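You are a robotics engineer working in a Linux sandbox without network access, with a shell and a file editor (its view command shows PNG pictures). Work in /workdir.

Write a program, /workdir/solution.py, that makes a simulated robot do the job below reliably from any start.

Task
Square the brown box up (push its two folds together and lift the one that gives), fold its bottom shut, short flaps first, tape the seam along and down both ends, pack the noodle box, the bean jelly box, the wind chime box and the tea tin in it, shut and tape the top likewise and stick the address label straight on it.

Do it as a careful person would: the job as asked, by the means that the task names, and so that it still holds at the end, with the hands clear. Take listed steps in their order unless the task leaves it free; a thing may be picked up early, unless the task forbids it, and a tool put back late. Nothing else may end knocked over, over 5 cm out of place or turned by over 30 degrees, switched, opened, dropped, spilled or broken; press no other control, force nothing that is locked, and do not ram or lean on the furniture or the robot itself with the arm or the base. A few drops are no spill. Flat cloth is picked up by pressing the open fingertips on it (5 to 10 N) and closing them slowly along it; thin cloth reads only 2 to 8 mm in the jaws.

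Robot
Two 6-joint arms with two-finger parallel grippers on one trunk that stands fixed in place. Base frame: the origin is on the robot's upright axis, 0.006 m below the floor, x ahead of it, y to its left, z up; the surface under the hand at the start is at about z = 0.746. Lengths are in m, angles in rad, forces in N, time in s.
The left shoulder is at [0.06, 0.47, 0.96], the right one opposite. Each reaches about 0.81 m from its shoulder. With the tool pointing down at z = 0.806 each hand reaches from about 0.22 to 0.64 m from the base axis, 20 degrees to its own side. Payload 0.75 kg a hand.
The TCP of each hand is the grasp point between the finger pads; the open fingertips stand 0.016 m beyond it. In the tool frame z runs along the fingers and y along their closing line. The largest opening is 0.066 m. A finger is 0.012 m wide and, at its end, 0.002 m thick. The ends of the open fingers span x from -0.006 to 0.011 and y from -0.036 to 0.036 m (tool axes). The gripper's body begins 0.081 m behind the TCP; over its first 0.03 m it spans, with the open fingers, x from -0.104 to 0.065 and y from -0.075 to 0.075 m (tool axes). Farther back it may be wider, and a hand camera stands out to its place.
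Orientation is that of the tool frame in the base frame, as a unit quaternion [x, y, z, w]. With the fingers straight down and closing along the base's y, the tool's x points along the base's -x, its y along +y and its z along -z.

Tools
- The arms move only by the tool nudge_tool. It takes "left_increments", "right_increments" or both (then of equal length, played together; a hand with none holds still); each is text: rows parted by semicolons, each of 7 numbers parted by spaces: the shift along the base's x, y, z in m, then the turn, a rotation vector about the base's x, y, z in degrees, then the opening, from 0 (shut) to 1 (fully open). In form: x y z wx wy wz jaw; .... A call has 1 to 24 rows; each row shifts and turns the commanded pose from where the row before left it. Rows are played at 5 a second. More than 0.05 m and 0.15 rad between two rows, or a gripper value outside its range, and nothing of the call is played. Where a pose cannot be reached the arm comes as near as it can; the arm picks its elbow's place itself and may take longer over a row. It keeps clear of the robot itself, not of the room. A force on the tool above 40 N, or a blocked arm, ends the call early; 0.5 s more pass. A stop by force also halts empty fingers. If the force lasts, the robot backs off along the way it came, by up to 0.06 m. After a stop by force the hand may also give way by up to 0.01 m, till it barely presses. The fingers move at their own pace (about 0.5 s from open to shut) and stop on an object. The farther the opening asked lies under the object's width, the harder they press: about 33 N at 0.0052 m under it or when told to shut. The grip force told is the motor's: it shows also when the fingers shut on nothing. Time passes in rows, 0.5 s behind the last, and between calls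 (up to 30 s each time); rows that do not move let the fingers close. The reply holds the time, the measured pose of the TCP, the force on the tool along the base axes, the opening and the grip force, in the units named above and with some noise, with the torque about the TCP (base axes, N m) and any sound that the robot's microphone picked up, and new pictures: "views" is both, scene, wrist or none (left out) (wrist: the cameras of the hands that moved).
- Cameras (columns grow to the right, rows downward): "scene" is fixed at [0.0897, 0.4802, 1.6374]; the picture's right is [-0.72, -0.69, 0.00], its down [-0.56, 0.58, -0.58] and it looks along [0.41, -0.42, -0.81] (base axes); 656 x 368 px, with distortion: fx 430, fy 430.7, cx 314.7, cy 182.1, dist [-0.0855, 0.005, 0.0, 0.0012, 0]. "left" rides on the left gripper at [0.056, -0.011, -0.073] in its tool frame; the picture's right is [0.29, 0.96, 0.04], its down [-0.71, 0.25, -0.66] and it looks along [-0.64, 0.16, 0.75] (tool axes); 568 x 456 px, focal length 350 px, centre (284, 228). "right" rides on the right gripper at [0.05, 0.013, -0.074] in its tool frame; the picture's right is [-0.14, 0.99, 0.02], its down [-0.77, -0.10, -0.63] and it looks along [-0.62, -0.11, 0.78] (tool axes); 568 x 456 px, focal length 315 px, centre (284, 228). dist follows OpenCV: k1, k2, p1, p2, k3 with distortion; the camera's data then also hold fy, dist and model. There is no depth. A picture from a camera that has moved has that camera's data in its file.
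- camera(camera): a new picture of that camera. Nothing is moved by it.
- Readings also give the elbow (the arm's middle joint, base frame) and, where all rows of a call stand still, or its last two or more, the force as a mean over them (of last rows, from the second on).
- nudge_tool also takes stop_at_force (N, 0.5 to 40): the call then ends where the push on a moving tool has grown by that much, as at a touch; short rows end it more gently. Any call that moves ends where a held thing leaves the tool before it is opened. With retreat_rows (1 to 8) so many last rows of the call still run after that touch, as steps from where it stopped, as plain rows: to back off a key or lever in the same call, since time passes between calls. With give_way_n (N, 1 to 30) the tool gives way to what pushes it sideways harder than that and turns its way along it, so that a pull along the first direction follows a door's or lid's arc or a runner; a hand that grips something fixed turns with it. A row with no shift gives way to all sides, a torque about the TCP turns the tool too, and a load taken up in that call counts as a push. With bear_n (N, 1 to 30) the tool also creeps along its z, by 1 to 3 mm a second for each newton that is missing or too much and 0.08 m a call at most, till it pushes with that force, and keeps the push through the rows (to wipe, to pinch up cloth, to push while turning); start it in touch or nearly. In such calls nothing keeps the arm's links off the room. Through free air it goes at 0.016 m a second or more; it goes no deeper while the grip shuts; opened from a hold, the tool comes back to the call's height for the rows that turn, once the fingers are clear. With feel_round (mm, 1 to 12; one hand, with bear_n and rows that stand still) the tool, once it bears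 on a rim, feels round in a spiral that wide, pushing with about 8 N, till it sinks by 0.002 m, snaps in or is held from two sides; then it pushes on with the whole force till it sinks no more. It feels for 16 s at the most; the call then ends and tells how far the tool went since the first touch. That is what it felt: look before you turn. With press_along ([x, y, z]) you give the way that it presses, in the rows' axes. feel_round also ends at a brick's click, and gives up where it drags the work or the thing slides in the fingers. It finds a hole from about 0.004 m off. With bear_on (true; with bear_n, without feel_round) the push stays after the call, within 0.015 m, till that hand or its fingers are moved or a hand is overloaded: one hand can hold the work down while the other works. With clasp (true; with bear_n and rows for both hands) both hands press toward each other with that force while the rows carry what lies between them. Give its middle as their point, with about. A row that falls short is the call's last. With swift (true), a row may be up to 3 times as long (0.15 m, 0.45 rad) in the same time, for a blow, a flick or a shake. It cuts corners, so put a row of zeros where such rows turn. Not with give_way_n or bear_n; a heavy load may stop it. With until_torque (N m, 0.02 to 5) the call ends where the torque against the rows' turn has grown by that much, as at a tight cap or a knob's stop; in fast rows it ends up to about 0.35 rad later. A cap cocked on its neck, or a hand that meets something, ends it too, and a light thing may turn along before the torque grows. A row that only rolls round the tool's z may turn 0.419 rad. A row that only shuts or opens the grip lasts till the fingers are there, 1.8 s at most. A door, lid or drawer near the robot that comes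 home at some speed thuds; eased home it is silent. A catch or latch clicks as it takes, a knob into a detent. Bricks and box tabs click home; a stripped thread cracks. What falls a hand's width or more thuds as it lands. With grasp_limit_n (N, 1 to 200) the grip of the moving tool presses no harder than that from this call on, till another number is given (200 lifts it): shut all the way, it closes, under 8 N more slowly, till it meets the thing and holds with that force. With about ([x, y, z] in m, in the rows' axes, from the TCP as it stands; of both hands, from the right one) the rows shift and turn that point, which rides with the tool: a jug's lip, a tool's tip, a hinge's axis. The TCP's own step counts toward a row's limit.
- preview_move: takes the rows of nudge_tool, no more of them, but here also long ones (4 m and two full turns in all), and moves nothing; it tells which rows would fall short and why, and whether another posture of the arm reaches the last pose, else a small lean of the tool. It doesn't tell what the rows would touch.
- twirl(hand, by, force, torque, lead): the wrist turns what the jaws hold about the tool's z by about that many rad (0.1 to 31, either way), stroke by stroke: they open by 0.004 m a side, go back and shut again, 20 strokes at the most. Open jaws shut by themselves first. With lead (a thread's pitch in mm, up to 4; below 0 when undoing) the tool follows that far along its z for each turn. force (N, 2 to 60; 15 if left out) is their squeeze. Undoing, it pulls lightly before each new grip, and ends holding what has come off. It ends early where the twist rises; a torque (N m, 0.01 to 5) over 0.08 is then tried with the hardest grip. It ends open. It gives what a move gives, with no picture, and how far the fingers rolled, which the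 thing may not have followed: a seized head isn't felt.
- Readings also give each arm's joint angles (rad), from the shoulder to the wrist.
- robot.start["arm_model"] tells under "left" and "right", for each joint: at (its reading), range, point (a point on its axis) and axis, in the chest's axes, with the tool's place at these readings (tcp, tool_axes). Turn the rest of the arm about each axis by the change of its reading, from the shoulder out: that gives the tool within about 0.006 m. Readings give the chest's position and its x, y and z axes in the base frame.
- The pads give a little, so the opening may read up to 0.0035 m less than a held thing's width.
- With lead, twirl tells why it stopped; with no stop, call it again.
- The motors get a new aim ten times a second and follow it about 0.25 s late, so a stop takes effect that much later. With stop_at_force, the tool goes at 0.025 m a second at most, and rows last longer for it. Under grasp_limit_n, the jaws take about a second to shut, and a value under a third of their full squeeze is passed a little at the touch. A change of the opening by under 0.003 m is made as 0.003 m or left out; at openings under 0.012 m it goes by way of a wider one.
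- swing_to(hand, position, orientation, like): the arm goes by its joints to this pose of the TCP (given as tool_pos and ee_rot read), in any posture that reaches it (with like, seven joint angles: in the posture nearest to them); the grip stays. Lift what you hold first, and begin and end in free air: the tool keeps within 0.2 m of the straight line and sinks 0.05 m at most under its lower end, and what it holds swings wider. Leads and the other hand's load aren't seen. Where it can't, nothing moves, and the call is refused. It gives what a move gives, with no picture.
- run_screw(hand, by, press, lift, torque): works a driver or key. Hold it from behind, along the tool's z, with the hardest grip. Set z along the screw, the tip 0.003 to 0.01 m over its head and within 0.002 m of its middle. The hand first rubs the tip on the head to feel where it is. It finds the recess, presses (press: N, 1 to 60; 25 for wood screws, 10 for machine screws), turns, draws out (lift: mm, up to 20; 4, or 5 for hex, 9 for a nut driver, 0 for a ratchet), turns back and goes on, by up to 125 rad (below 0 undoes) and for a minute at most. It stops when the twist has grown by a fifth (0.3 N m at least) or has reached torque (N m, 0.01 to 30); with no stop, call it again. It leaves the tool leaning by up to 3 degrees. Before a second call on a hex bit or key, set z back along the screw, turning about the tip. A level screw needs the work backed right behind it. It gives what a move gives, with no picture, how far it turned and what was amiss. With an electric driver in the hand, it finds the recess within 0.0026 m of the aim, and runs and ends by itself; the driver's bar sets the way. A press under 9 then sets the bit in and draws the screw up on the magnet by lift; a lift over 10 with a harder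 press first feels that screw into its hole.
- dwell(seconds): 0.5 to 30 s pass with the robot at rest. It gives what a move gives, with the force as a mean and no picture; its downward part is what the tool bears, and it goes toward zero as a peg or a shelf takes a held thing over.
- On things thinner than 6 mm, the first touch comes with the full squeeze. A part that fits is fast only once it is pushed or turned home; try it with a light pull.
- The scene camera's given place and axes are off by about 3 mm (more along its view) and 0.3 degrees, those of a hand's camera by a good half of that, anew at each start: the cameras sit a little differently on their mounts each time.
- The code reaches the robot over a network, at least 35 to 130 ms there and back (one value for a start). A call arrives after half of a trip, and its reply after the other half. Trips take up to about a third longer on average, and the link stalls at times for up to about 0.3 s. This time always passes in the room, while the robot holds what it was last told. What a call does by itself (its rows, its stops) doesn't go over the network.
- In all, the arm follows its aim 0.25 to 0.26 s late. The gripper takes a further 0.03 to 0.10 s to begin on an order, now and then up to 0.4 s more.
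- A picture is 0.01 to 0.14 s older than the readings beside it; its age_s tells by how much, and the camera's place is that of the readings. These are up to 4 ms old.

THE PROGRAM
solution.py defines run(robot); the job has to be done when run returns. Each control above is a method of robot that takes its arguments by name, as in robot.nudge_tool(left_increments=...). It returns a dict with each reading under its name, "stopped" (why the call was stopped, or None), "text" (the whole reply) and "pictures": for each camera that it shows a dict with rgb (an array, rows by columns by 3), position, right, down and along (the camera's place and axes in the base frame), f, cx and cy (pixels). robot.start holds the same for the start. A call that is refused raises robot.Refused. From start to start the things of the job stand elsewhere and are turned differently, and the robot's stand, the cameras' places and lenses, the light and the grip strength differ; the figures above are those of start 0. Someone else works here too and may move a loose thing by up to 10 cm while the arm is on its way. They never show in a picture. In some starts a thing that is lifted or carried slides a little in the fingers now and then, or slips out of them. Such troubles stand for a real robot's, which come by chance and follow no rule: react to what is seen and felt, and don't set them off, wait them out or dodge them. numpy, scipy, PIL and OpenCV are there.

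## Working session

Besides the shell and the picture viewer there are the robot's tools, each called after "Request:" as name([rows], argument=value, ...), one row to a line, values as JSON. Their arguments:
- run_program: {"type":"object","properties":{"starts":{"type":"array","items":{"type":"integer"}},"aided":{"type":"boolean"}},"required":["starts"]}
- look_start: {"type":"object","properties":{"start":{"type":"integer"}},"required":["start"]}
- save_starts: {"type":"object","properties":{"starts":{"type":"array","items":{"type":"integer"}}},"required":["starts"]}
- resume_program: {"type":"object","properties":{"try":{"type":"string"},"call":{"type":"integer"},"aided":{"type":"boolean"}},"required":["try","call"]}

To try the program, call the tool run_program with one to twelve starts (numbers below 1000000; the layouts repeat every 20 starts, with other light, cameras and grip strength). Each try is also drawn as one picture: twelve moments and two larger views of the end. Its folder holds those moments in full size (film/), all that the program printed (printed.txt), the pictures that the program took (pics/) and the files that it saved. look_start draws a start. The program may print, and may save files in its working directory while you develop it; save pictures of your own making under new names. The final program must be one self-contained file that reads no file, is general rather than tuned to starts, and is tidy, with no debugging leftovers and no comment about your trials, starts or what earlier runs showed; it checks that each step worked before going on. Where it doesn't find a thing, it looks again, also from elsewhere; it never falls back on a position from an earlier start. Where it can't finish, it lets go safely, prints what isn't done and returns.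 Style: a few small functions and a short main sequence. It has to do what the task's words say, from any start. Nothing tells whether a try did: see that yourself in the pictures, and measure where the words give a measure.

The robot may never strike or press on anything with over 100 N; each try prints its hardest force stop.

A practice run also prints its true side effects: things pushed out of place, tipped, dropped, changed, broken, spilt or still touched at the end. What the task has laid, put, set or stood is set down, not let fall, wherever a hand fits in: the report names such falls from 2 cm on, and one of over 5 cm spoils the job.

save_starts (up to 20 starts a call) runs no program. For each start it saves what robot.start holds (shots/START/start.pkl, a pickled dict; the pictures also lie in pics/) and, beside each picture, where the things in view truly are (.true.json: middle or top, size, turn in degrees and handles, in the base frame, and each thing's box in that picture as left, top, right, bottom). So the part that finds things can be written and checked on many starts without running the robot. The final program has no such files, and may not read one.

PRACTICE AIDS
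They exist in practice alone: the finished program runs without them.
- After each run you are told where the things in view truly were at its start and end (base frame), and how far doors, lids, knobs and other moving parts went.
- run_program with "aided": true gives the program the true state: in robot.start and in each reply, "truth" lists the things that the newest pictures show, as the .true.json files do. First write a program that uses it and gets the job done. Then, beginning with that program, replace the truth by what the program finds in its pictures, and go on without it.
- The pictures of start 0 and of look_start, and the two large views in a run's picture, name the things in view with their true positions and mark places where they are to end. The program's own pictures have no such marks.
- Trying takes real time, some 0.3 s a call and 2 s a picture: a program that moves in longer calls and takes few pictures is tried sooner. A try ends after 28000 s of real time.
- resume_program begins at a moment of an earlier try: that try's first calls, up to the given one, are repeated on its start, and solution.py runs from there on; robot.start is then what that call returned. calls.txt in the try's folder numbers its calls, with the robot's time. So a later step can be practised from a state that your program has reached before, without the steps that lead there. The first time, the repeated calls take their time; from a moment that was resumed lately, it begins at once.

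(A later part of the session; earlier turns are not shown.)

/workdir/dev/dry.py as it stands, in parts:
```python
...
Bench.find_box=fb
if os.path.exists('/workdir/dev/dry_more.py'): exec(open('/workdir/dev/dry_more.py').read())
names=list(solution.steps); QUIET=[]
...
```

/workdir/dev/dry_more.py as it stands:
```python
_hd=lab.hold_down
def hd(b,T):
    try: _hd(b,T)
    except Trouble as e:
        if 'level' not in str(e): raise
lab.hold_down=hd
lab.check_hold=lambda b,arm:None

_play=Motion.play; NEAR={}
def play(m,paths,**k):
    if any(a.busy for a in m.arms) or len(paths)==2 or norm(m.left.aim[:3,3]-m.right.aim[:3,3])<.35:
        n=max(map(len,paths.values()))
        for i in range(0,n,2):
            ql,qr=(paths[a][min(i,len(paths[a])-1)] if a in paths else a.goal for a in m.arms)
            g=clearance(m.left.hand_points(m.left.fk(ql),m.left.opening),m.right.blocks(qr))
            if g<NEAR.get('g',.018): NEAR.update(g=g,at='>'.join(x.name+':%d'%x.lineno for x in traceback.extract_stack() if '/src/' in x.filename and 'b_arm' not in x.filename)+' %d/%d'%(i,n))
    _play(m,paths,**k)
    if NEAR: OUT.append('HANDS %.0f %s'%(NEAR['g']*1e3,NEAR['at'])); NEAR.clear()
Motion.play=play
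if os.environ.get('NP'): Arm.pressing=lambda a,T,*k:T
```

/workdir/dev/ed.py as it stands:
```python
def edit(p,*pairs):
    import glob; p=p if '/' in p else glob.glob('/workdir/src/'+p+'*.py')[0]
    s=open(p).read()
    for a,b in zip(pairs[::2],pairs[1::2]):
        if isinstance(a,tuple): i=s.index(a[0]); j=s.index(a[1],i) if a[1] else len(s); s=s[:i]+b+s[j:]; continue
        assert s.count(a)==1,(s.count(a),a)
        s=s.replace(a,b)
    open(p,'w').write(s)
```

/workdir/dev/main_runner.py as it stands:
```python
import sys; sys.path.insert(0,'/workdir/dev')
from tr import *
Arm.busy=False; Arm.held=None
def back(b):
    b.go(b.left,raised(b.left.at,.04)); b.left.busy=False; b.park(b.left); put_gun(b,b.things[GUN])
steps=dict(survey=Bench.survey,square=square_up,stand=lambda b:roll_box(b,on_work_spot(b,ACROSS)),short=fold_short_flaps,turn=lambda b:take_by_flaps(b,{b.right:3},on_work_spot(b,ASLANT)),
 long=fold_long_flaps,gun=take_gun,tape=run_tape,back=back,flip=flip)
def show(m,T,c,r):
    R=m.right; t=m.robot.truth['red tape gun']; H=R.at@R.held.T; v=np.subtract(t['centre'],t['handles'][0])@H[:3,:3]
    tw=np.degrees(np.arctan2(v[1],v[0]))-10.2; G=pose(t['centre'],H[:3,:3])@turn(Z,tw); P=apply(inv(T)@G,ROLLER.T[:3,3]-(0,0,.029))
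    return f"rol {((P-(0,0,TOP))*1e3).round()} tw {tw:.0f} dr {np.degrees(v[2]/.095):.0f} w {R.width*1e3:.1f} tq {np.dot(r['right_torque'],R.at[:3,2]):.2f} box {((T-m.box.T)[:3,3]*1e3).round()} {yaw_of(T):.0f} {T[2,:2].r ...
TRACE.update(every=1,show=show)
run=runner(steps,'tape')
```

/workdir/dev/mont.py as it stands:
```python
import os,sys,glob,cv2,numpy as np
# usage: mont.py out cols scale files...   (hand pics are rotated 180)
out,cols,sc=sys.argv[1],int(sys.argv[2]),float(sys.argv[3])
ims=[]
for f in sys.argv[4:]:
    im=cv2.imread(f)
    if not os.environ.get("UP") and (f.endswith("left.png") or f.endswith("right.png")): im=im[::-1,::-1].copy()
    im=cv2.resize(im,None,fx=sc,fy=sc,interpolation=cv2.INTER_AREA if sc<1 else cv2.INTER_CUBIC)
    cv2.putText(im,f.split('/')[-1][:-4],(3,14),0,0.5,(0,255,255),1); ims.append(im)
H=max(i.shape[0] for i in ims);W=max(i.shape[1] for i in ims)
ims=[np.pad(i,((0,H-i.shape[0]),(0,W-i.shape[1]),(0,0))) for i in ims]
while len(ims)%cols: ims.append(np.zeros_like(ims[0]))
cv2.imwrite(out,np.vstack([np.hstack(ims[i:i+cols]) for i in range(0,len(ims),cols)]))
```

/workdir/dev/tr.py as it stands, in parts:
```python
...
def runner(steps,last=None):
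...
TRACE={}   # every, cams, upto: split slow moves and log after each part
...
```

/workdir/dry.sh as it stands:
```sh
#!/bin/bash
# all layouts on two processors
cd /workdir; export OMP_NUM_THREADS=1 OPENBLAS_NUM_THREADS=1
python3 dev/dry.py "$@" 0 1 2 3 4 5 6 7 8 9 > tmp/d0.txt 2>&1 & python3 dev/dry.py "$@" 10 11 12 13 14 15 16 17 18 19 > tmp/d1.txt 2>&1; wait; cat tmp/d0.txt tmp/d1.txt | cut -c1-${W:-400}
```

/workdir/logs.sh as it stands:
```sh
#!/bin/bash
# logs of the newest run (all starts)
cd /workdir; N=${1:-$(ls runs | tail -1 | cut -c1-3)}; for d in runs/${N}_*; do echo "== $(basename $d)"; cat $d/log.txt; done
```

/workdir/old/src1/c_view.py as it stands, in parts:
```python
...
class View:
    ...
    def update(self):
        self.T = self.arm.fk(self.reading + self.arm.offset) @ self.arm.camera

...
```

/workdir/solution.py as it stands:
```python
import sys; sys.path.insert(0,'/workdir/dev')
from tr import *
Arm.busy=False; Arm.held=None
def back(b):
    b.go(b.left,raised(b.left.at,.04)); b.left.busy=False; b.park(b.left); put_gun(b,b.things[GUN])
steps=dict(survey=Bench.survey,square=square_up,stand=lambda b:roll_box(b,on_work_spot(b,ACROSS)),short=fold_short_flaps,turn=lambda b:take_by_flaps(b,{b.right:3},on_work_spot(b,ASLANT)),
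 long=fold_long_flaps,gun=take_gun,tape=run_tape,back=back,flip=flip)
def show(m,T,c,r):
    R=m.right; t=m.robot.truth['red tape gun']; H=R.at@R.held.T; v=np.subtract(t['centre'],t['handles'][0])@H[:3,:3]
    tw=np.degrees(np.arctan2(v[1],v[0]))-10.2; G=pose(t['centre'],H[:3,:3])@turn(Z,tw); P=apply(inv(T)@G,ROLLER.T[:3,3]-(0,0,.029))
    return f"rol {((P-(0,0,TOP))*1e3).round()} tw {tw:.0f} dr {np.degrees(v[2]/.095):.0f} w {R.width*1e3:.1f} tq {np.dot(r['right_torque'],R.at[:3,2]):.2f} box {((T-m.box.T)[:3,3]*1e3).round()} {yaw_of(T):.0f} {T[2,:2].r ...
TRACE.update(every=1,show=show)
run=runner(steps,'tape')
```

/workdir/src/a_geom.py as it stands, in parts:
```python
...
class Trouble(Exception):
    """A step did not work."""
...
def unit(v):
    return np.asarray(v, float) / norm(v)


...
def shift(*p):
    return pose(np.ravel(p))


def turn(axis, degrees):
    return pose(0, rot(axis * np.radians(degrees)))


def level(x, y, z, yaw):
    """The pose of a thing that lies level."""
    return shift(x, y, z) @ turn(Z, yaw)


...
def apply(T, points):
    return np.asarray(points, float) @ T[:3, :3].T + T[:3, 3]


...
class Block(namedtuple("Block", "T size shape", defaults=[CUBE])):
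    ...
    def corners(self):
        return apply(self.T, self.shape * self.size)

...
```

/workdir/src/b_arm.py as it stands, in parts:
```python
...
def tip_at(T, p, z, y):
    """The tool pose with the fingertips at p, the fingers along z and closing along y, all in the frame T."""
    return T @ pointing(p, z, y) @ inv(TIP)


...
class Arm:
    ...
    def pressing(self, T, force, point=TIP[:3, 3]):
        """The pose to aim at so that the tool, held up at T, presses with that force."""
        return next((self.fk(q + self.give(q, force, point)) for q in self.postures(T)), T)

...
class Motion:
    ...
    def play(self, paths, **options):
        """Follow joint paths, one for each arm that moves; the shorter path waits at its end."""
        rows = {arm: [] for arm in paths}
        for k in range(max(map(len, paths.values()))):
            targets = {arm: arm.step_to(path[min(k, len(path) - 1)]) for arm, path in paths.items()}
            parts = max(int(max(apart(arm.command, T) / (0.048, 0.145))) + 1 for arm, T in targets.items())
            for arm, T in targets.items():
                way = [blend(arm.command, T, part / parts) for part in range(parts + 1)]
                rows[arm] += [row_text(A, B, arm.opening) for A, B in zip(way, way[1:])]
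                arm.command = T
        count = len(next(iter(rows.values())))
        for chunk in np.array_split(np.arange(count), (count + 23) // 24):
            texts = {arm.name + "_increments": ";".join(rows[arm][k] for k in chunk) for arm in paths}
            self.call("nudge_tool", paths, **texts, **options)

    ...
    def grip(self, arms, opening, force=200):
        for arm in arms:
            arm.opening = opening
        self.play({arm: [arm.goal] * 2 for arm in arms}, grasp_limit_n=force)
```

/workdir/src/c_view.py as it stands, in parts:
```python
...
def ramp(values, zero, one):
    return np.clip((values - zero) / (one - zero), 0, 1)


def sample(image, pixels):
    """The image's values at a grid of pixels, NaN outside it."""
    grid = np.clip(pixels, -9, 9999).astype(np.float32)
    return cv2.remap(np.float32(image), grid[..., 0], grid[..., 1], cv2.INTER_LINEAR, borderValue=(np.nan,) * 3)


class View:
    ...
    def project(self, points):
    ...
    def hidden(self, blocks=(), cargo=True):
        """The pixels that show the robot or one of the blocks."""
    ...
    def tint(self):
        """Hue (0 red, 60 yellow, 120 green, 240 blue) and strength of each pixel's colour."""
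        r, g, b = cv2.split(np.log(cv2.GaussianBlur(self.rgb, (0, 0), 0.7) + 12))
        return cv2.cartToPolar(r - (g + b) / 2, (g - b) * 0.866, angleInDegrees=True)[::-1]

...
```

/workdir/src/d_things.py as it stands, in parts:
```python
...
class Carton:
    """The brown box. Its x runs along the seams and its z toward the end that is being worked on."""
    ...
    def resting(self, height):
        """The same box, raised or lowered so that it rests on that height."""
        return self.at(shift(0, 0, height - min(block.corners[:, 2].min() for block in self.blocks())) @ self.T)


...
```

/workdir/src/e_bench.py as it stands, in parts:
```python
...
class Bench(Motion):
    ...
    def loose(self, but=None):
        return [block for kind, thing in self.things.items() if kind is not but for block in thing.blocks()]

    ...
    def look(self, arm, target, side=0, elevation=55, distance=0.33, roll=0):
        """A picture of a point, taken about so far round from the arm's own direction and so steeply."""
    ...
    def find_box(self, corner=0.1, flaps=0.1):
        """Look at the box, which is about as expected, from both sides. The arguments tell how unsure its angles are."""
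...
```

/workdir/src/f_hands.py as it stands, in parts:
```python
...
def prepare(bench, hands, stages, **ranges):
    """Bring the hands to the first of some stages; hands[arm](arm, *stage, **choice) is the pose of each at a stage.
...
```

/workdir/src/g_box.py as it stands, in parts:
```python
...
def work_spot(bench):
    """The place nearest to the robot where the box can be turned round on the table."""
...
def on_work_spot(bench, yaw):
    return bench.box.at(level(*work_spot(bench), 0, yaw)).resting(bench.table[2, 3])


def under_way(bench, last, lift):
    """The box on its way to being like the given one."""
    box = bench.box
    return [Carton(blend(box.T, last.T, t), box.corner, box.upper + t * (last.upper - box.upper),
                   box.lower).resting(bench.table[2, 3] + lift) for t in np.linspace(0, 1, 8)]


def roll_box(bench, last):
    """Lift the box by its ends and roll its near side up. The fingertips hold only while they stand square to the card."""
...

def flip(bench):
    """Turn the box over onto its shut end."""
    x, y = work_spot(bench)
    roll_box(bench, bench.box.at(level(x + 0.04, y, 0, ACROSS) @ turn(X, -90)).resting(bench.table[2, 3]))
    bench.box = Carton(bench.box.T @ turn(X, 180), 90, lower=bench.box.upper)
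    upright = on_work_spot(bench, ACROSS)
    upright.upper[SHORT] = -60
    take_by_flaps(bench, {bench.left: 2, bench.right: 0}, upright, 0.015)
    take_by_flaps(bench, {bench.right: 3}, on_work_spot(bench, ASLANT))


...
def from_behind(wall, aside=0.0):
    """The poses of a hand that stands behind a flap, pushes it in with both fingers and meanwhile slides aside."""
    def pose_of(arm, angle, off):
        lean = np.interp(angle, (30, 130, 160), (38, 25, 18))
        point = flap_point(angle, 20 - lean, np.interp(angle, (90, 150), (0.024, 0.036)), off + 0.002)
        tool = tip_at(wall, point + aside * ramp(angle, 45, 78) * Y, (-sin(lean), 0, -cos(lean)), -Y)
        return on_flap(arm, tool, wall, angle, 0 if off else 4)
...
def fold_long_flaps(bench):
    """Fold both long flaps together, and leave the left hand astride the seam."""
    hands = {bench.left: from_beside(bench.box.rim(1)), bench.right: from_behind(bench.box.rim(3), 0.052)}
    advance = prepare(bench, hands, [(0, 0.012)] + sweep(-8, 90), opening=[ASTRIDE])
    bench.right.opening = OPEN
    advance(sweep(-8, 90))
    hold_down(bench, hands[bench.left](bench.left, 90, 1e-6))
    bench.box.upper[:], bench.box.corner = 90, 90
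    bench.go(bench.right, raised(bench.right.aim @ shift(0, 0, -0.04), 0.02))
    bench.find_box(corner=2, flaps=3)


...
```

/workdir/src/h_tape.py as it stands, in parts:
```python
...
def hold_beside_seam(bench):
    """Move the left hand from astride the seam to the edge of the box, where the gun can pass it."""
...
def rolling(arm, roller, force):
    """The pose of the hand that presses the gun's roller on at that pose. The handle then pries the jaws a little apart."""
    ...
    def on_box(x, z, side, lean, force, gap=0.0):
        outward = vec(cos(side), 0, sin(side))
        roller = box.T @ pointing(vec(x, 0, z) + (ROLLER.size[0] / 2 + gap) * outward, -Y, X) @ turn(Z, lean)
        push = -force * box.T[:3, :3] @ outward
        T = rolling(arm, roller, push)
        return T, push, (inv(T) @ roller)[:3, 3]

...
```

```bash
cd /workdir && ./logs.sh | sed 's/\[0. 0.\] //; s/nudge_tool //' | cut -c1-130
```

```text
== 089_start19
  plan right 0.40 open=0 lean=-5 (strain 0.76@0/23 d=0.515 q=[ 0.3  0.5  1.3 -1.4 -0.8  1.4]; gap 30@0)
  hold [61, 65, 23, 63] [ 0.4 -0.3  1.4  0.1  2.3  0.7] err [ 6. -7.  3.] handle [-94. -15.  -1.]
   1/3 #318 rol [159.  -0.  46.] tw -1 dr 0 w 21.8 tq 0.15 box [-6.  6. -1.] -27 b[90 90 90 90]
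   2/3 #321 rol [148.   1. -59.] tw -1 dr 0 w 21.8 tq -0.04 box [-6.  6. -1.] -27 b[90 90 90 90]
   3/3 #324 rol [138.   1. -58.] tw -1 dr 0 w 21.8 tq -0.02 box [-6.  6. -1.] -27 b[90 90 90 90]
  > lag [-0.333 -1.186 -0.84 ]
   1/3 #327 rol [130.   2. -61.] tw 14 dr 0 w 25.7 tq -0.98 box [-7.  6. -1.] -27 b[90 90 90 90]
  # 328 ['heard: rip']
   2/3 #330 rol [131.   3. -39.] tw 15 dr -1 w 25.8 tq -0.75 box [-7.  6. -1.] -27 b[90 90 90 90]
  # 331 ['heard: rip']
   3/3 #333 rol [130.   3. -13.] tw 15 dr -1 w 25.8 tq -0.74 box [-7.  6. -1.] -27 [ 0. -0.] b[90 90 90 90]
  > lag [ 8.805 -2.899  2.062]
   1/1 #336 rol [132.   0. -12.] tw 15 dr -1 w 26.0 tq -0.51 box [-7.  5. -1.] -27 [ 0. -0.] b[90 90 90 90]
  > lag [10.416 -0.086 -0.734]
   1/2 #339 rol [131.  -0. -10.] tw -0 dr -0 w 21.8 tq 0.13 box [-7.  5. -1.] -27 [ 0. -0.] b[90 90 90 90]
   2/2 #342 rol [130.  -0.   6.] tw -1 dr -0 w 21.8 tq 0.14 box [-7.  5. -1.] -27 [ 0. -0.] b[90 90 90 90]
  > lag [-1.028  0.562  2.059]
  hold [52, 50, 32, 38] [-6.  -0.7  2.7  0.5  0.6  0.5] err [ 6. -8.  1.] handle [-94. -16.   4.]
   1/1 #347 rol [113.   2.  16.] tw 0 dr -2 w 21.8 tq -0.02 box [-7.  5. -1.] -27 [ 0. -0.] b[90 90 90 90]
  > lag [ 0.899 -0.158  1.811]
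  # 348 ['heard: rip']
   1/2 #350 rol [110.   2.  10.] tw -1 dr -1 w 21.8 tq 0.13 box [-7.  5. -1.] -27 [ 0. -0.] b[90 90 90 90]
  # 351 ['heard: rip']
   2/2 #353 rol [77.  3.  9.] tw -1 dr -2 w 21.8 tq 0.13 box [-7.  5. -0.] -27 b[90 90 90 90]
  > lag [-4.774 -1.677  3.409]
   1/1 #356 rol [71. -0.  9.] tw -1 dr -1 w 21.8 tq 0.15 box [-7.  5. -0.] -27 b[90 90 90 90]
  > lag [0.264 1.031 3.879]
   1/1 #359 rol [71. -1.  9.] tw -1 dr -1 w 21.8 tq 0.15 box [-7.  6. -0.] -27 b[90 90 90 90]
   1/1 #363 rol [72. -0.  9.] tw -1 dr -1 w 21.8 tq 0.16 box [-7.  5. -0.] -27 b[90 90 90 90]
  > hold [0.002 0.    0.002]
  # 364 ['heard: rip, rip']
   1/3 #366 rol [31. -1. 10.] tw -1 dr -2 w 21.8 tq -0.01 box [-7.  5. -1.] -27 b[90 90 90 90]
  # 367 ['heard: rip, rip, rip']
   2/3 #369 rol [-34.  -1.  10.] tw -1 dr -2 w 21.8 tq -0.11 box [-7.  5. -1.] -27 b[90 90 90 90]
  # 370 ['heard: rip, rip']
  # 371 ['heard: rip, rip']
   3/3 #373 rol [-111.   -1.    9.] tw 1 dr -2 w 21.9 tq -0.48 box [-7.  5. -1.] -27 b[90 90 90 90]
  > lag [-0.016  0.368  3.833]
   1/3 #376 rol [-116.   -2.   10.] tw -0 dr -2 w 21.8 tq 0.09 box [-7.  5. -1.] -27 b[90 90 90 90]
   2/3 #379 rol [-129.   -2.    7.] tw -0 dr -2 w 21.8 tq 0.21 box [-7.  5. -1.] -27 b[90 90 90 90]
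   3/3 #382 rol [-136.   -3.   -9.] tw -2 dr -2 w 21.8 tq 0.39 box [-7.  5. -1.] -27 b[90 90 90 90]
  > lag [ 0.041  1.652 -1.75 ]
  # 383 ['heard: snap']
   1/3 #385 rol [-81.  -2.  58.] tw -2 dr -2 w 21.8 tq 0.35 box [-7.  5. -1.] -27 b[90 90 90 90]
   2/3 #388 rol [-82.  -1.  32.] tw -2 dr -2 w 21.8 tq 0.37 box [-7.  5. -1.] -27 b[90 90 90 90]
   3/3 #391 rol [-82.  -2.  10.] tw -2 dr -2 w 21.8 tq 0.21 box [-7.  5. -1.] -27 b[90 90 90 90]
  > lag [-20.439   1.113 -11.728]
  # 392 ['heard: rip']
   1/1 #394 rol [-81.   0.  11.] tw -0 dr -2 w 21.8 tq -0.43 box [-7.  5. -1.] -27 b[90 90 90 90]
  > lag [-22.161  -2.005  -7.808]
   1/1 #397 rol [-81.  -0.  11.] tw 1 dr -1 w 21.9 tq -0.64 box [-7.  5. -1.] -27 b[90 90 90 90]
  > lag [-21.413  -2.104  -3.795]
   1/1 #400 rol [-81.  -1.  11.] tw 2 dr -2 w 22.3 tq -0.67 box [-7.  5. -1.] -27 b[90 90 90 90]
  > lag [-19.268  -0.591   0.79 ]
  # 401 ['heard: rip']
   1/3 #403 rol [-98.   2.  10.] tw 13 dr -3 w 25.3 tq -1.01 box [-7.  5. -1.] -27 b[90 90 90 90]
   2/3 #406 rol [-175.   -1.  -81.] tw -11 dr -1 w 24.0 tq 0.24 box [-6.  4. -1.] -27 [ 0. -0.] b[90 90 90 90]
  # 408 ['heard: snap']
   3/3 #410 rol [-211.   -3.   54.] tw -11 dr -1 w 24.0 tq 0.21 box [-6.  4. -1.] -27 [ 0. -0.] b[90 90 90 90]
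  > lag [-1.336  1.548  2.512]
CKPT tape 089_start19 411 t=554
```

```bash
cd /workdir && ls runs/089_start19/film/ && python3 dev/mont.py tmp/a.png 2 0.9 $(ls runs/089_start19/film/* | tail -2)
```

```text
00_445s.png
01_462s.png
02_471s.png
03_476s.png
04_484s.png
05_492s.png
06_507s.png
07_520s.png
08_529s.png
09_534s.png
10_542s.png
11_554s.png
```

View /workdir/tmp/a.png

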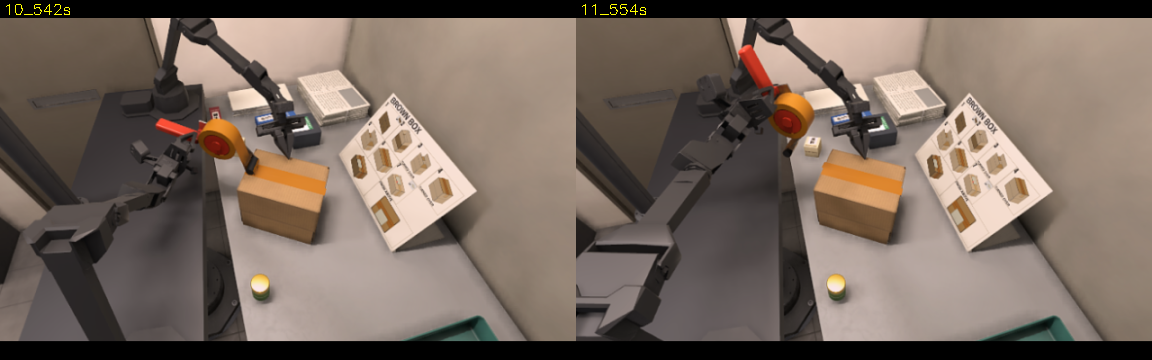

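```bash
cd /workdir && cat > tmp/e.py <<'EOF'
import sys; sys.path.insert(0,'/workdir/dev')
from ed import edit
edit('h',"T = rolling(arm, roller, push)","T = rolling(arm, roller, push * (side < 135))",
"[(-END, z, 180, 60, 4.5) for z in np.linspace(TOP - 0.006, low, 3)]","[(-END, z, 180, 62, 6) for z in np.linspace(TOP - 0.008, low, 3)]",
"    hold_beside_seam(bench)\n    for stages in along","    hold_beside_seam(bench)\n    bench.grip([arm], 0)\n    for stages in along")
EOF
python3 tmp/e.py
```

```text
(no output)
```

Request:
resume_program(try="085_start19", call=311, aided=true)

```text
start 19: the program ran to its end; ended at 477 s after 31 calls; force stops 0; side effects: gift box back bottom is still touched; gift box front bottom is still touched; gift gun is still touched; picture: runs/090_start19/film.png
truly, at the start (base frame, m): brown box middle [0.409, 0.058, 0.737], turned -84.0 degrees; noodle box middle [0.474, 0.418, 0.751], turned 100.0 degrees; brown box inside top [0.365, 0.054, 0.819], turned -84.0 degrees; bean jelly box middle [0.222, 0.46, 0.75], turned -173.0 degrees; wind chime box middle [0.298, 0.264, 0.762], turned -18.0 degrees; tea tin middle [0.319, -0.286, 0.77], turned -88.0 degrees; address label middle [0.536, 0.302, 0.81], turned -84.0 degrees; brown box back bottom flap middle [0.334, -0.11, 0.746], turned to 0.0 degrees (shut 90.0, open 0.0); brown box front bottom flap middle [0.318, 0.049, 0.737], turned to 0.0 degrees (shut 90.0, open 0.0); brown box back wall middle [0.425, -0.101, 0.746], turned to 178.0 degrees (shut 90.0, open 0.0); brown box left bottom flap middle [0.319, 0.085, 0.744], turned to 0.0 degrees (shut 90.0, open 0.0); brown box left wall middle [0.406, 0.093, 0.744], turned to 2.0 degrees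 (shut 90.0, open 0.0); brown box back top flap middle [0.516, -0.092, 0.746], turned to 0.0 degrees (shut 90.0, open 0.0); brown box front top flap middle [0.5, 0.067, 0.737], turned to 0.0 degrees (shut 90.0, open 0.0); brown box left top flap middle [0.493, 0.102, 0.744], turned to 0.0 degrees (shut 90.0, open 0.0); label feeder middle [0.562, 0.304, 0.773], turned -84.0 degrees
truly, at the end (base frame, m): brown box middle [0.39, -0.113, 0.867], turned -27.0 degrees; noodle box middle [0.474, 0.418, 0.751], turned 100.0 degrees; brown box inside top [0.428, -0.04, 0.911], turned -27.0 degrees; bean jelly box middle [0.222, 0.46, 0.75], turned -173.0 degrees; wind chime box middle [0.298, 0.264, 0.762], turned -18.0 degrees; tea tin middle [0.319, -0.286, 0.77], turned -88.0 degrees; address label middle [0.536, 0.302, 0.81], turned -84.0 degrees; brown box back bottom flap middle [0.441, -0.001, 0.917], turned to 90.3 degrees (shut 90.0, open 0.0); brown box left bottom flap middle [0.358, -0.002, 0.913], turned to 90.0 degrees (shut 90.0, open 0.0); brown box front bottom flap middle [0.409, -0.076, 0.917], turned to 90.3 degrees (shut 90.0, open 0.0); red tape gun middle [0.594, -0.126, 1.039], turned 114.0 degrees; brown box back wall middle [0.46, 0.036, 0.867], turned to 87.8 degrees (shut 90.0, open 0.0); brown box right bottom flap middle [0.492, -0.075, 0.913], turned to 90.0 degrees (shut 90.0, open 0.0); brown box right wall middle [0.529, -0.092, 0.867], turned to 92.2 degrees (shut 90.0, open 0.0); brown box front top flap middle [0.39, -0.113, 0.775], turned to -0.7 degrees (shut 90.0, open 0.0); box leaflet middle [0.802, -0.014, 0.868], turned -84.0 degrees
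truly, parts that move: brown box back bottom flap turns from 90 (shut) to 0 (open) degrees: 0 at the start, 0 to 90.3 on the way, 90.3 at the end; brown box front bottom flap turns from 90 (shut) to 0 (open) degrees: 0 at the start, 0 to 90.3 on the way, 90.3 at the end; brown box back wall turns from 90 (shut) to 0 (open) degrees: 178 at the start, 87.7 to 178 on the way, 87.8 at the end; brown box left bottom flap turns from 90 (shut) to 0 (open) degrees: 0 at the start, 0 to 90 on the way, 90 at the end; brown box left wall turns from 90 (shut) to 0 (open) degrees: 2 at the start, 2 to 2 on the way, 2 at the end; brown box back top flap turns from 90 (shut) to 0 (open) degrees: 0 at the start, 0 to 0 on the way, 0 at the end; brown box front top flap turns from 90 (shut) to 0 (open) degrees: 0 at the start, -1 to 0 on the way, -0.7 at the end; brown box left top flap turns from 90 (shut) to 0 (open) degrees: 0 at the start, 0 to 0 on the way, 0 at the end
```

```bash
cd /workdir && ./logs.sh | sed 's/\[0. 0.\] //; s/nudge_tool //' | cut -c1-100 | tail -n +25
```

```text
(no output)
```

```bash
cd /workdir && ./logs.sh | sed 's/\[0. 0.\] //; s/nudge_tool //' | cut -c1-140 | tail -n +7
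```

```text
  > lag [ 0.537 -1.303  0.307]
  # 325 ['heard: rip']
   1/3 #327 rol [132.   6. -58.] tw 14 dr -4 w 25.2 tq -0.94 box [-7.  6. -1.] -28 b[90 90 90 90]
  # 328 ['heard: rip']
   2/3 #330 rol [130.   5. -36.] tw 14 dr -3 w 25.5 tq -0.72 box [-7.  6. -1.] -27 b[90 90 90 90]
  # 331 ['heard: rip']
   3/3 #333 rol [132.   4. -10.] tw 15 dr -3 w 25.5 tq -0.75 box [-7.  6. -1.] -27 b[90 90 90 90]
  > lag [ 5.563 -2.458  2.697]
   1/1 #336 rol [128.   2.   1.] tw 14 dr -3 w 25.7 tq -0.56 box [-7.  5. -1.] -27 [ 0. -0.] b[90 90 90 90]
  > lag [ 8.439 -0.376 -7.449]
  # 337 ['heard: rip']
   1/1 #339 rol [126.   5.   2.] tw 14 dr -2 w 25.5 tq -0.46 box [-7.  6. -1.] -27 b[90 90 90 90]
  > lag [ 8.904 -2.904 -8.95 ]
  # 340 ['heard: rip']
   1/1 #342 rol [131.   0. -20.] tw 15 dr -3 w 25.7 tq -0.62 box [-7.  5. -1.] -27 [ 0. -0.] b[90 90 90 90]
  > lag [ 5.044  2.188 13.835]
FAIL Trouble('the tape gun is stuck') run_tape:113>roll:93
```

```bash
cd /workdir && cat > tmp/e.py <<'EOF'
import sys; sys.path.insert(0,'/workdir/dev')
from ed import edit
edit('h',("        lead = np.zeros(3)\n","        raise Trouble(\"the tape gun is stuck"),
'''        (T, _, point), (before, _, start) = on_box(*stages[-1]), on_box(*stages[-2])
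        ahead, lead = unit(apply(T, point) - apply(before, start)), 0.0
        for _ in range(3):
            bench.go(arm, *(shift(lead * ahead) @ arm.pressing(*on_box(*stage)) for stage in stages), speed=speed)
            lag = (apply(T, point) - apply(arm.at, point)) @ ahead
            print("lag", lag)
            if lag < 0.005:
                return
            lead, stages = lead + lag, stages[-1:]
''',"[(END - 0.006, TOP, 90, lean, 0, 0.005)],","[(x, TOP, 90, lean, 0, 0.005) for x in (END, END - 0.006)],")
EOF
python3 tmp/e.py
```

```text
(no output)
```

Request:
resume_program(try="085_start19", call=311, aided=true)

```text
start 19: the program ran to its end; ended at 549 s after 95 calls; force stops 0; side effects: gift box back bottom is still touched; gift gun is still touched; picture: runs/091_start19/film.png
truly, at the start (base frame, m): brown box middle [0.409, 0.058, 0.737], turned -84.0 degrees; noodle box middle [0.474, 0.418, 0.751], turned 100.0 degrees; brown box inside top [0.365, 0.054, 0.819], turned -84.0 degrees; bean jelly box middle [0.222, 0.46, 0.75], turned -173.0 degrees; wind chime box middle [0.298, 0.264, 0.762], turned -18.0 degrees; tea tin middle [0.319, -0.286, 0.77], turned -88.0 degrees; address label middle [0.536, 0.302, 0.81], turned -84.0 degrees; brown box back bottom flap middle [0.334, -0.11, 0.746], turned to 0.0 degrees (shut 90.0, open 0.0); brown box front bottom flap middle [0.318, 0.049, 0.737], turned to 0.0 degrees (shut 90.0, open 0.0); brown box back wall middle [0.425, -0.101, 0.746], turned to 178.0 degrees (shut 90.0, open 0.0); brown box left bottom flap middle [0.319, 0.085, 0.744], turned to 0.0 degrees (shut 90.0, open 0.0); brown box left wall middle [0.406, 0.093, 0.744], turned to 2.0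 degrees (shut 90.0, open 0.0); brown box back top flap middle [0.516, -0.092, 0.746], turned to 0.0 degrees (shut 90.0, open 0.0); brown box front top flap middle [0.5, 0.067, 0.737], turned to 0.0 degrees (shut 90.0, open 0.0); brown box left top flap middle [0.493, 0.102, 0.744], turned to 0.0 degrees (shut 90.0, open 0.0); label feeder middle [0.562, 0.304, 0.773], turned -84.0 degrees
truly, at the end (base frame, m): brown box middle [0.402, -0.113, 0.867], turned -26.0 degrees; noodle box middle [0.474, 0.418, 0.751], turned 100.0 degrees; brown box inside top [0.439, -0.04, 0.911], turned -26.0 degrees; wind chime box middle [0.298, 0.264, 0.762], turned -18.0 degrees; tea tin middle [0.319, -0.286, 0.77], turned -88.0 degrees; address label middle [0.536, 0.302, 0.81], turned -84.0 degrees; brown box back bottom flap middle [0.451, -0.001, 0.917], turned to 90.3 degrees (shut 90.0, open 0.0); red tape gun middle [0.24, 0.059, 1.137], turned -25.0 degrees; brown box back wall middle [0.469, 0.036, 0.866], turned to 87.8 degrees (shut 90.0, open 0.0); brown box left bottom flap middle [0.368, -0.003, 0.913], turned to 90.0 degrees (shut 90.0, open 0.0); brown box front bottom flap middle [0.42, -0.077, 0.917], turned to 90.2 degrees (shut 90.0, open 0.0); brown box right bottom flap middle [0.503, -0.074, 0.913], turned to 90.0 degrees (shut 90.0, open 0.0); brown box right wall middle [0.541, -0.091, 0.866], turned to 92.2 degrees (shut 90.0, open 0.0); brown box front top flap middle [0.402, -0.114, 0.775], turned to -0.7 degrees (shut 90.0, open 0.0); label feeder middle [0.562, 0.304, 0.773], turned -84.0 degrees; box leaflet middle [0.802, -0.014, 0.868], turned -84.0 degrees
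truly, parts that move: brown box back bottom flap turns from 90 (shut) to 0 (open) degrees: 0 at the start, 0 to 90.3 on the way, 90.3 at the end; brown box front bottom flap turns from 90 (shut) to 0 (open) degrees: 0 at the start, 0 to 90.3 on the way, 90.2 at the end; brown box back wall turns from 90 (shut) to 0 (open) degrees: 178 at the start, 87.7 to 178 on the way, 87.8 at the end; brown box left bottom flap turns from 90 (shut) to 0 (open) degrees: 0 at the start, 0 to 90 on the way, 90 at the end; brown box left wall turns from 90 (shut) to 0 (open) degrees: 2 at the start, 2 to 2 on the way, 2 at the end; brown box back top flap turns from 90 (shut) to 0 (open) degrees: 0 at the start, 0 to 0 on the way, 0 at the end; brown box front top flap turns from 90 (shut) to 0 (open) degrees: 0 at the start, -1 to 0 on the way, -0.7 at the end; brown box left top flap turns from 90 (shut) to 0 (open) degrees: 0 at the start, 0 to 0 on the way, 0 at the end
```

```bash
cd /workdir && ./logs.sh | sed 's/ box .*//; s/nudge_tool //' | cut -c1-100 | tail -n +8
```

```text
   1/3 #327 rol [130.   2. -61.] tw 14 dr -1 w 25.7 tq -1.01
  # 328 ['heard: rip']
   2/3 #330 rol [131.   1. -39.] tw 15 dr -1 w 25.8 tq -0.78
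  # 331 ['heard: rip']
   3/3 #333 rol [130.   1. -12.] tw 14 dr -0 w 25.8 tq -0.70
  > lag 0.0034
   1/2 #336 rol [133.  -0. -12.] tw -0 dr -0 w 21.8 tq 0.10
   2/2 #339 rol [133.   0.   5.] tw 0 dr -0 w 21.8 tq 0.12
  > lag 0.0019
  hold [52, 49, 33, 38] [-6.7 -1.2  2.2  0.5  0.8  0.6] err [ 5. -8.  1.] handle [-94. -17.   4.]
   1/2 #344 rol [119.   2.  16.] tw 0 dr -2 w 21.8 tq -0.03
   2/2 #347 rol [113.   1.  15.] tw 0 dr -2 w 21.8 tq -0.00
  > lag -0.0
  # 348 ['heard: rip']
   1/2 #350 rol [112.   3.   9.] tw -1 dr -2 w 21.8 tq 0.20
  # 351 ['heard: rip']
   2/2 #353 rol [77.  2. 10.] tw -1 dr -2 w 21.8 tq 0.10
  > lag 0.0059
   1/1 #356 rol [73.  2.  9.] tw -0 dr -2 w 21.8 tq 0.14
  > lag 0.0006
   1/1 #359 rol [72.  2. 10.] tw -1 dr -3 w 21.8 tq 0.09
   1/1 #363 rol [70.  2. 10.] tw -1 dr -2 w 21.8 tq 0.14
  > hold [ 0.001 -0.001  0.002]
  # 365 ['heard: rip, rip']
   1/3 #367 rol [29. -1. 10.] tw -1 dr -2 w 21.8 tq -0.01
  # 368 ['heard: rip, rip, rip']
   2/3 #370 rol [-31.  -1.  10.] tw -1 dr -2 w 21.8 tq -0.14
  # 371 ['heard: rip, rip']
  # 372 ['heard: rip, rip']
   3/3 #374 rol [-109.   -1.   11.] tw 1 dr -3 w 21.9 tq -0.35
  > lag 0.0015
   1/3 #377 rol [-119.   -1.    8.] tw -1 dr -2 w 21.8 tq 0.12
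   2/3 #380 rol [-131.   -2.    7.] tw -1 dr -2 w 21.8 tq 0.23
   3/3 #383 rol [-134.   -2.   -7.] tw -1 dr -2 w 21.8 tq 0.35
  > lag 0.0032
  # 384 ['heard: rip']
   1/3 #386 rol [-130.   -1.  -10.] tw -3 dr -1 w 22.3 tq 0.76
   2/3 #389 rol [-131.    1.  -12.] tw -1 dr -2 w 21.8 tq 0.07
  # 390 ['heard: rip']
   3/3 #392 rol [-131.   -3.  -53.] tw -2 dr -2 w 21.8 tq 0.56
  > lag 0.0089
   1/1 #395 rol [-130.   -3.  -61.] tw -1 dr -2 w 21.8 tq 0.48
  > lag -0.0005
   1/3 #398 rol [-145.   -4.  -58.] tw -2 dr -2 w 21.8 tq 0.31
   2/3 #401 rol [-165.   -5.  -60.] tw -2 dr -2 w 21.8 tq 0.22
  # 403 ['heard: snap']
   3/3 #405 rol [-193.   -1.   68.] tw -2 dr -2 w 21.8 tq 0.19
  > lag -0.0005
CKPT tape 091_start19 406 t=548
```

```bash
cd /workdir && cat >> src/h_tape.py <<'EOF'


def look_at_tape(bench):
    """How far down each end the tape is seen to lie, and the share of the seam that it covers."""
    def taped(points, outward):
        contrasts = []
        for view in views:
            if unit(apply(inv(box.T), view.T[:3, 3]) - points.mean(0)) @ outward > 0.3:
                strength = np.where(view.hidden(bench.loose()), np.nan, view.tint[1])
                left, on, right = sample(strength, view.project(apply(box.T, [points + y * Y for y in (-0.045, 0.006, 0.045)])))
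                contrasts.append(on / np.fmin(left, right))
        return np.fmax.reduce(contrasts + [np.zeros(len(points))])

    box = bench.find_box()
    views = [bench.look(arm, apply(box.T, (arm.sign * 0.08, 0, 0.03)), 30 * (arm.sign + 1) - 20, 40, 0.33) for arm in bench.arms]
    depths = np.arange(0.012, 0.08, 0.003)
    print([taped(vec(end * END, 0, TOP) - np.outer(depths, Z), end * X).round(1) for end in (1, -1)])
    print(taped(TOP * Z + np.outer(np.linspace(-0.108, 0.108, 25), X), Z).round(1))
EOF
cat > tmp/e.py <<'EOF'
import sys; sys.path.insert(0,'/workdir/dev')
from ed import edit
edit('/workdir/dev/main_runner.py',"back=back,","back=back,see=look_at_tape,","TRACE.update(every=1,show=show)","#TRACE.update(every=1,show=show)","runner(steps,'tape')","runner(steps,'see')")
EOF
python3 tmp/e.py; cp dev/main_runner.py solution.py
```

```text
(no output)
```

Request:
resume_program(try="091_start19", call=406, aided=true)

```text
start 19: the program ran to its end; ended at 608 s after 30 calls; force stops 0; side effects: none; picture: runs/092_start19/film.png
truly, at the start (base frame, m): brown box middle [0.409, 0.058, 0.737], turned -84.0 degrees; noodle box middle [0.474, 0.418, 0.751], turned 100.0 degrees; brown box inside top [0.365, 0.054, 0.819], turned -84.0 degrees; bean jelly box middle [0.222, 0.46, 0.75], turned -173.0 degrees; wind chime box middle [0.298, 0.264, 0.762], turned -18.0 degrees; tea tin middle [0.319, -0.286, 0.77], turned -88.0 degrees; address label middle [0.536, 0.302, 0.81], turned -84.0 degrees; brown box back bottom flap middle [0.334, -0.11, 0.746], turned to 0.0 degrees (shut 90.0, open 0.0); brown box front bottom flap middle [0.318, 0.049, 0.737], turned to 0.0 degrees (shut 90.0, open 0.0); brown box back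 wall middle [0.425, -0.101, 0.746], turned to 178.0 degrees (shut 90.0, open 0.0); brown box left bottom flap middle [0.319, 0.085, 0.744], turned to 0.0 degrees (shut 90.0, open 0.0); brown box left wall middle [0.406, 0.093, 0.744], turned to 2.0 degrees (shut 90.0, open 0.0); brown box back top flap middle [0.516, -0.092, 0.746], turned to 0.0 degrees (shut 90.0, open 0.0); brown box front top flap middle [0.5, 0.067, 0.737], turned to 0.0 degrees (shut 90.0, open 0.0); brown box left top flap middle [0.493, 0.102, 0.744], turned to 0.0 degrees (shut 90.0, open 0.0); label feeder middle [0.562, 0.304, 0.773], turned -84.0 degrees
truly, at the end (base frame, m): brown box middle [0.401, -0.117, 0.867], turned -26.0 degrees; noodle box middle [0.474, 0.418, 0.751], turned 100.0 degrees; brown box inside top [0.437, -0.044, 0.911], turned -26.0 degrees; bean jelly box middle [0.222, 0.46, 0.75], turned -173.0 degrees; wind chime box middle [0.298, 0.264, 0.762], turned -18.0 degrees; tea tin middle [0.319, -0.286, 0.77], turned -88.0 degrees; address label middle [0.536, 0.302, 0.81], turned -84.0 degrees; brown box right bottom flap middle [0.502, -0.077, 0.913], turned to 90.0 degrees (shut 90.0, open 0.0); brown box front bottom flap middle [0.419, -0.08, 0.917], turned to 90.2 degrees (shut 90.0, open 0.0); brown box left bottom flap middle [0.367, -0.007, 0.913], turned to 90.0 degrees (shut 90.0, open 0.0); brown box left wall middle [0.33, 0.01, 0.867], turned to 92.2 degrees (shut 90.0, open 0.0); brown box right wall middle [0.539, -0.094, 0.867], turned to 92.2 degrees (shut 90.0, open 0.0); red tape gun middle [0.507, -0.36, 0.764], turned 30.0 degrees; brown box back bottom flap middle [0.45, -0.004, 0.917], turned to 90.3 degrees (shut 90.0, open 0.0); brown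 box front top flap middle [0.401, -0.117, 0.775], turned to -0.2 degrees (shut 90.0, open 0.0); brown box right top flap middle [0.539, -0.094, 0.779], turned to 0.0 degrees (shut 90.0, open 0.0)
truly, parts that move: brown box back bottom flap turns from 90 (shut) to 0 (open) degrees: 0 at the start, 0 to 90.3 on the way, 90.3 at the end; brown box front bottom flap turns from 90 (shut) to 0 (open) degrees: 0 at the start, 0 to 90.3 on the way, 90.2 at the end; brown box back wall turns from 90 (shut) to 0 (open) degrees: 178 at the start, 87.7 to 178 on the way, 87.8 at the end; brown box left bottom flap turns from 90 (shut) to 0 (open) degrees: 0 at the start, 0 to 90 on the way, 90 at the end; brown box left wall turns from 90 (shut) to 0 (open) degrees: 2 at the start, 2 to 92.2 on the way, 92.2 at the end; brown box back top flap turns from 90 (shut) to 0 (open) degrees: 0 at the start, 0 to 0 on the way, 0 at the end; brown box front top flap turns from 90 (shut) to 0 (open) degrees: 0 at the start, -1 to 0 on the way, -0.2 at the end; brown box left top flap turns from 90 (shut) to 0 (open) degrees: 0 at the start, 0 to 0 on the way, 0 at the end
```

```bash
cd /workdir && ./logs.sh; python3 dev/mont.py tmp/a.png 2 0.9 $(ls runs/092_start19/pics/*.png | tail -2)
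```

```text
== 092_start19
  plan right 0.00 open=0.04 spin=185 pitc=0 
CKPT back 092_start19 417 t=583
  box [81] moved [ 8. -4.] 1 c=92 [90 91 90 91] err [ 5. -6.  1.] -0.5 c=92 b[90 90 90 90] t[0 3 0 -0]
  > [array([0., 0., 0., 0., 0., 0., 0., 0., 0., 0., 0., 0., 0., 0., 0., 0., 0., 0., 0., 0., 0., 0., 0.]), array([2.6, 2.4, 2.5, 2.4, 2.4, 2.3, 2.3, 2.3, 2.2, 2.2, 2.2, 2.2, 2.2, 2.2, 2.1, 2.1, 2.1, 1.5, 1. , 1. , 1. , 1. , 1. ])]
  > [2.6 2.4 2.4 2.5 2.5 2.5 2.4 2.5 2.5 2.3 2.4 2.4 2.4 2.4 2.4 2.4 2.4 2.4 2.4 2.3 2.3 2.3 2.3 2.7 7.6]
CKPT see 092_start19 436 t=608
```

View /workdir/tmp/a.png

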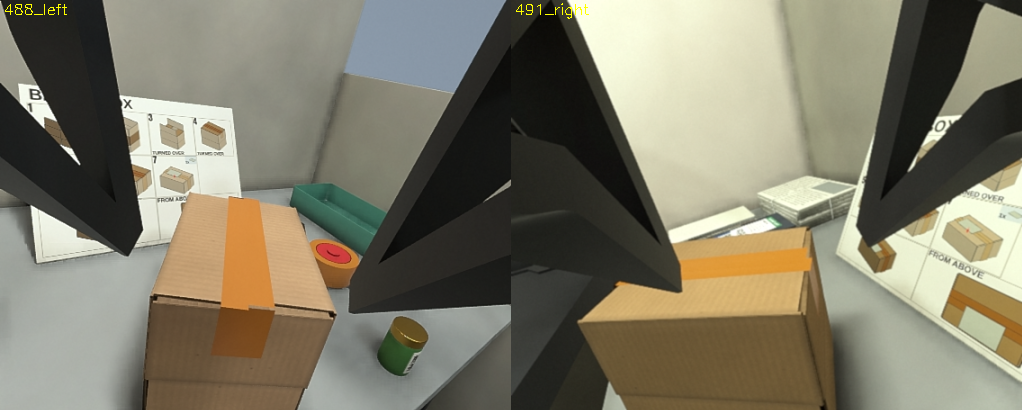

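```bash
cd /workdir && cat > tmp/e.py <<'EOF'
import sys; sys.path.insert(0,'/workdir/dev')
from ed import edit
edit('h',("def look_at_tape",None),'''def is_taped(bench):
    """Whether tape is seen all along the seam and well down both ends."""
    def share(points, outward):
        contrasts = [np.zeros(len(points))]
        for view in views:
            if unit(apply(inv(box.T), view.T[:3, 3]) - points.mean(0)) @ outward > 0.15:
                strength = np.where(view.hidden(bench.loose()), np.nan, view.tint[1])
                left, on, right = sample(strength, view.project(apply(box.T, [points + y * Y for y in (-0.048, 0.005, 0.048)])))
                contrasts.append(on / np.fmin(left, right))
        print(np.fmax.reduce(contrasts).round(1))
        return np.mean(np.fmax.reduce(contrasts) > 1.45)

    box, views = bench.find_box(), []
    faces = [(vec(end * END, 0, TOP) - np.outer(np.linspace(0.012, 0.044, 9), Z), end * X) for end in (1, -1)]
    faces.append((TOP * Z + np.outer(np.linspace(-0.105, 0.105, 22), X), Z))
    for elevation in (40, 55):
        views += [bench.look(arm, apply(box.T, (arm.sign * 0.08, 0, 0.03)), 25 + 40 * arm.sign, elevation) for arm in bench.arms]
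        if min(share(*face) for face in faces) > 0.85:
            return True
    return False
''','            print("lag", lag)\n','')
edit('g',("def flip(bench)","    bench.box = Carton(bench.box.T @ turn(X, 180)"),'''def swivel(bench, last):
    """Turn the shut box on the table, with the open fingers astride two opposite corners."""
    def on_corner(arm, box, gap, up, lean, back):
        corner = box.T @ level(arm.sign * END, -arm.sign * SIDE, TOP - 0.026 + up, 45 + 90 * arm.sign)
        return tip_at(corner @ shift(0.027 - gap, 0, 0) @ turn(X, -arm.sign * back), (0, 0, 0), (sin(lean), 0, -cos(lean)), Y)

    first = bench.box
    stages = [(first, 0.02, 0.07), (first, 0.014, 0), *((box, 0, 0) for box in under_way(bench, last, 0)), (last, 0.014, 0), (last, 0.02, 0.07)]
    prepare(bench, dict.fromkeys(bench.arms, on_corner), stages, opening=[OPEN], lean=(25, 35), back=(0, 12, 24))(stages)
    bench.box = last
    bench.find_box()


def flip(bench):
    """Turn the box over onto its shut end."""
    x, y = work_spot(bench)
    swivel(bench, on_work_spot(bench, ACROSS + 5))
    roll_box(bench, bench.box.at(level(x + 0.04, y, 0, ACROSS) @ turn(X, -90)).resting(bench.table[2, 3]))
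''',"ramp(angle, 45, 78)","ramp(angle, 25, 65)","from_behind(bench.box.rim(3), 0.052)","from_behind(bench.box.rim(3), 0.055)","    bench.right.opening = OPEN\n","")
edit('/workdir/dev/main_runner.py',"see=look_at_tape","see=lambda b:log('taped',is_taped(b))")
open('/workdir/dev/dry_more.py','a').write("solution.steps['see']=lambda b:[b.look(arm, apply(b.box.T, (arm.sign * 0.08, 0, 0.03)), 25 + 40 * arm.sign, 40) for arm in b.arms]\n")
EOF
python3 tmp/e.py; cp dev/main_runner.py solution.py; time W=520 ./dry.sh long:flip
```

```text
0 t=325 cpu=4 [long] | HANDS 2 fold_long_flaps:235>advance:136 8/17 | HANDS 14 fold_long_flaps:236>hold_down:245 0/2 | [tape]
1 t=329 cpu=5 [long] | HANDS 1 fold_long_flaps:235>advance:136 8/17 | HANDS 15 fold_long_flaps:236>hold_down:245 0/2 | [tape] | [flip] | plan left 0.50 open=0.066 lean=25 back=24 (strain 0.86@11/12 d=0.564 q=[ 0.5  0.7  0.9  0.5  1.3 -2. ]; gap 30@0) | plan right 0.45 open=0.04 lean=40 alon=-0.03 spin=1 (strain 0.82@10/11 d=0.561 q=[ 0.6  0.7  1.   0.7  1.7 -1.9]; gap 30@0)
2 t=321 cpu=4 [long] | HANDS 2 fold_long_flaps:235>advance:136 8/17 | HANDS 15 fold_long_flaps:236>hold_down:245 0/2 | [tape]
3 t=327 cpu=4 [long] | HANDS 2 fold_long_flaps:235>advance:136 8/17 | HANDS 16 fold_long_flaps:236>hold_down:245 0/2 | [tape]
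4 t=358 cpu=5 [long] | HANDS 1 fold_long_flaps:235>advance:136 8/17 | HANDS 15 fold_long_flaps:236>hold_down:245 0/2 | [tape] | [flip] | set aside tape gun | by [-0.02  0.  ]
5 t=319 cpu=4 [long] | HANDS 2 fold_long_flaps:235>advance:136 8/17 | HANDS 15 fold_long_flaps:236>hold_down:245 0/2 | [tape]
6 t=354 cpu=5 [long] | HANDS 2 fold_long_flaps:235>advance:136 8/17 | HANDS 15 fold_long_flaps:236>hold_down:245 0/2 | [tape]
7 t=323 cpu=4 [long] | HANDS 2 fold_long_flaps:235>advance:136 8/17 | HANDS 14 fold_long_flaps:236>hold_down:245 0/2 | [tape]
8 t=329 cpu=4 [long] | HANDS 2 fold_long_flaps:235>advance:136 8/17 | HANDS 14 fold_long_flaps:236>hold_down:245 0/2 | [tape]
9 t=354 cpu=5 [long] | HANDS 2 fold_long_flaps:235>advance:136 8/17 | HANDS 14 fold_long_flaps:236>hold_down:245 0/2 | [tape] | [flip] | set aside tea tin | by [-0.014  0.014]
10 t=364 cpu=5 [long] | HANDS 2 fold_long_flaps:235>advance:136 8/17 | HANDS 14 fold_long_flaps:236>hold_down:245 0/2 | [tape]
11 t=324 cpu=4 [long] | HANDS 2 fold_long_flaps:235>advance:136 8/17 | HANDS 14 fold_long_flaps:236>hold_down:245 0/2 | [tape]
12 t=321 cpu=4 [long] | HANDS 2 fold_long_flaps:235>advance:136 8/17 | HANDS 15 fold_long_flaps:236>hold_down:245 0/2 | [tape]
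13 t=318 cpu=4 [long] | HANDS 2 fold_long_flaps:235>advance:136 8/17 | HANDS 15 fold_long_flaps:236>hold_down:245 0/2 | [tape]
14 t=332 cpu=4 [long] | HANDS 1 fold_long_flaps:235>advance:136 8/17 | HANDS 15 fold_long_flaps:236>hold_down:245 0/2 | [tape]
15 t=321 cpu=4 [long] | HANDS 2 fold_long_flaps:235>advance:136 8/17 | HANDS 14 fold_long_flaps:236>hold_down:245 0/2 | [tape]
16 t=335 cpu=4 [long] | HANDS 1 fold_long_flaps:235>advance:136 8/17 | HANDS 15 fold_long_flaps:236>hold_down:245 0/2 | [tape]
17 t=324 cpu=4 [long] | HANDS 2 fold_long_flaps:235>advance:136 8/17 | HANDS 14 fold_long_flaps:236>hold_down:245 0/2 | [tape]
18 t=335 cpu=5 [long] | HANDS 1 fold_long_flaps:235>advance:136 8/17 | HANDS 15 fold_long_flaps:236>hold_down:245 0/2 | [tape]
19 t=322 cpu=4 [long] | HANDS 2 fold_long_flaps:235>advance:136 8/17 | HANDS 14 fold_long_flaps:236>hold_down:245 0/2 | [tape]
real	0m44.689s
user	1m27.540s
sys	0m0.389s
```

```bash
cd /workdir && sed -i 's/ramp(angle, 25, 65)/ramp(angle, 18, 62)/' src/g_box.py && sed -i "s/runner(steps,'see')/runner(steps,'flip')/; s/#TRACE.update(every=1,show=show)/TRACE.update(every=3)/" dev/main_runner.py && cp dev/main_runner.py solution.py
```

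```text
(no output)
```

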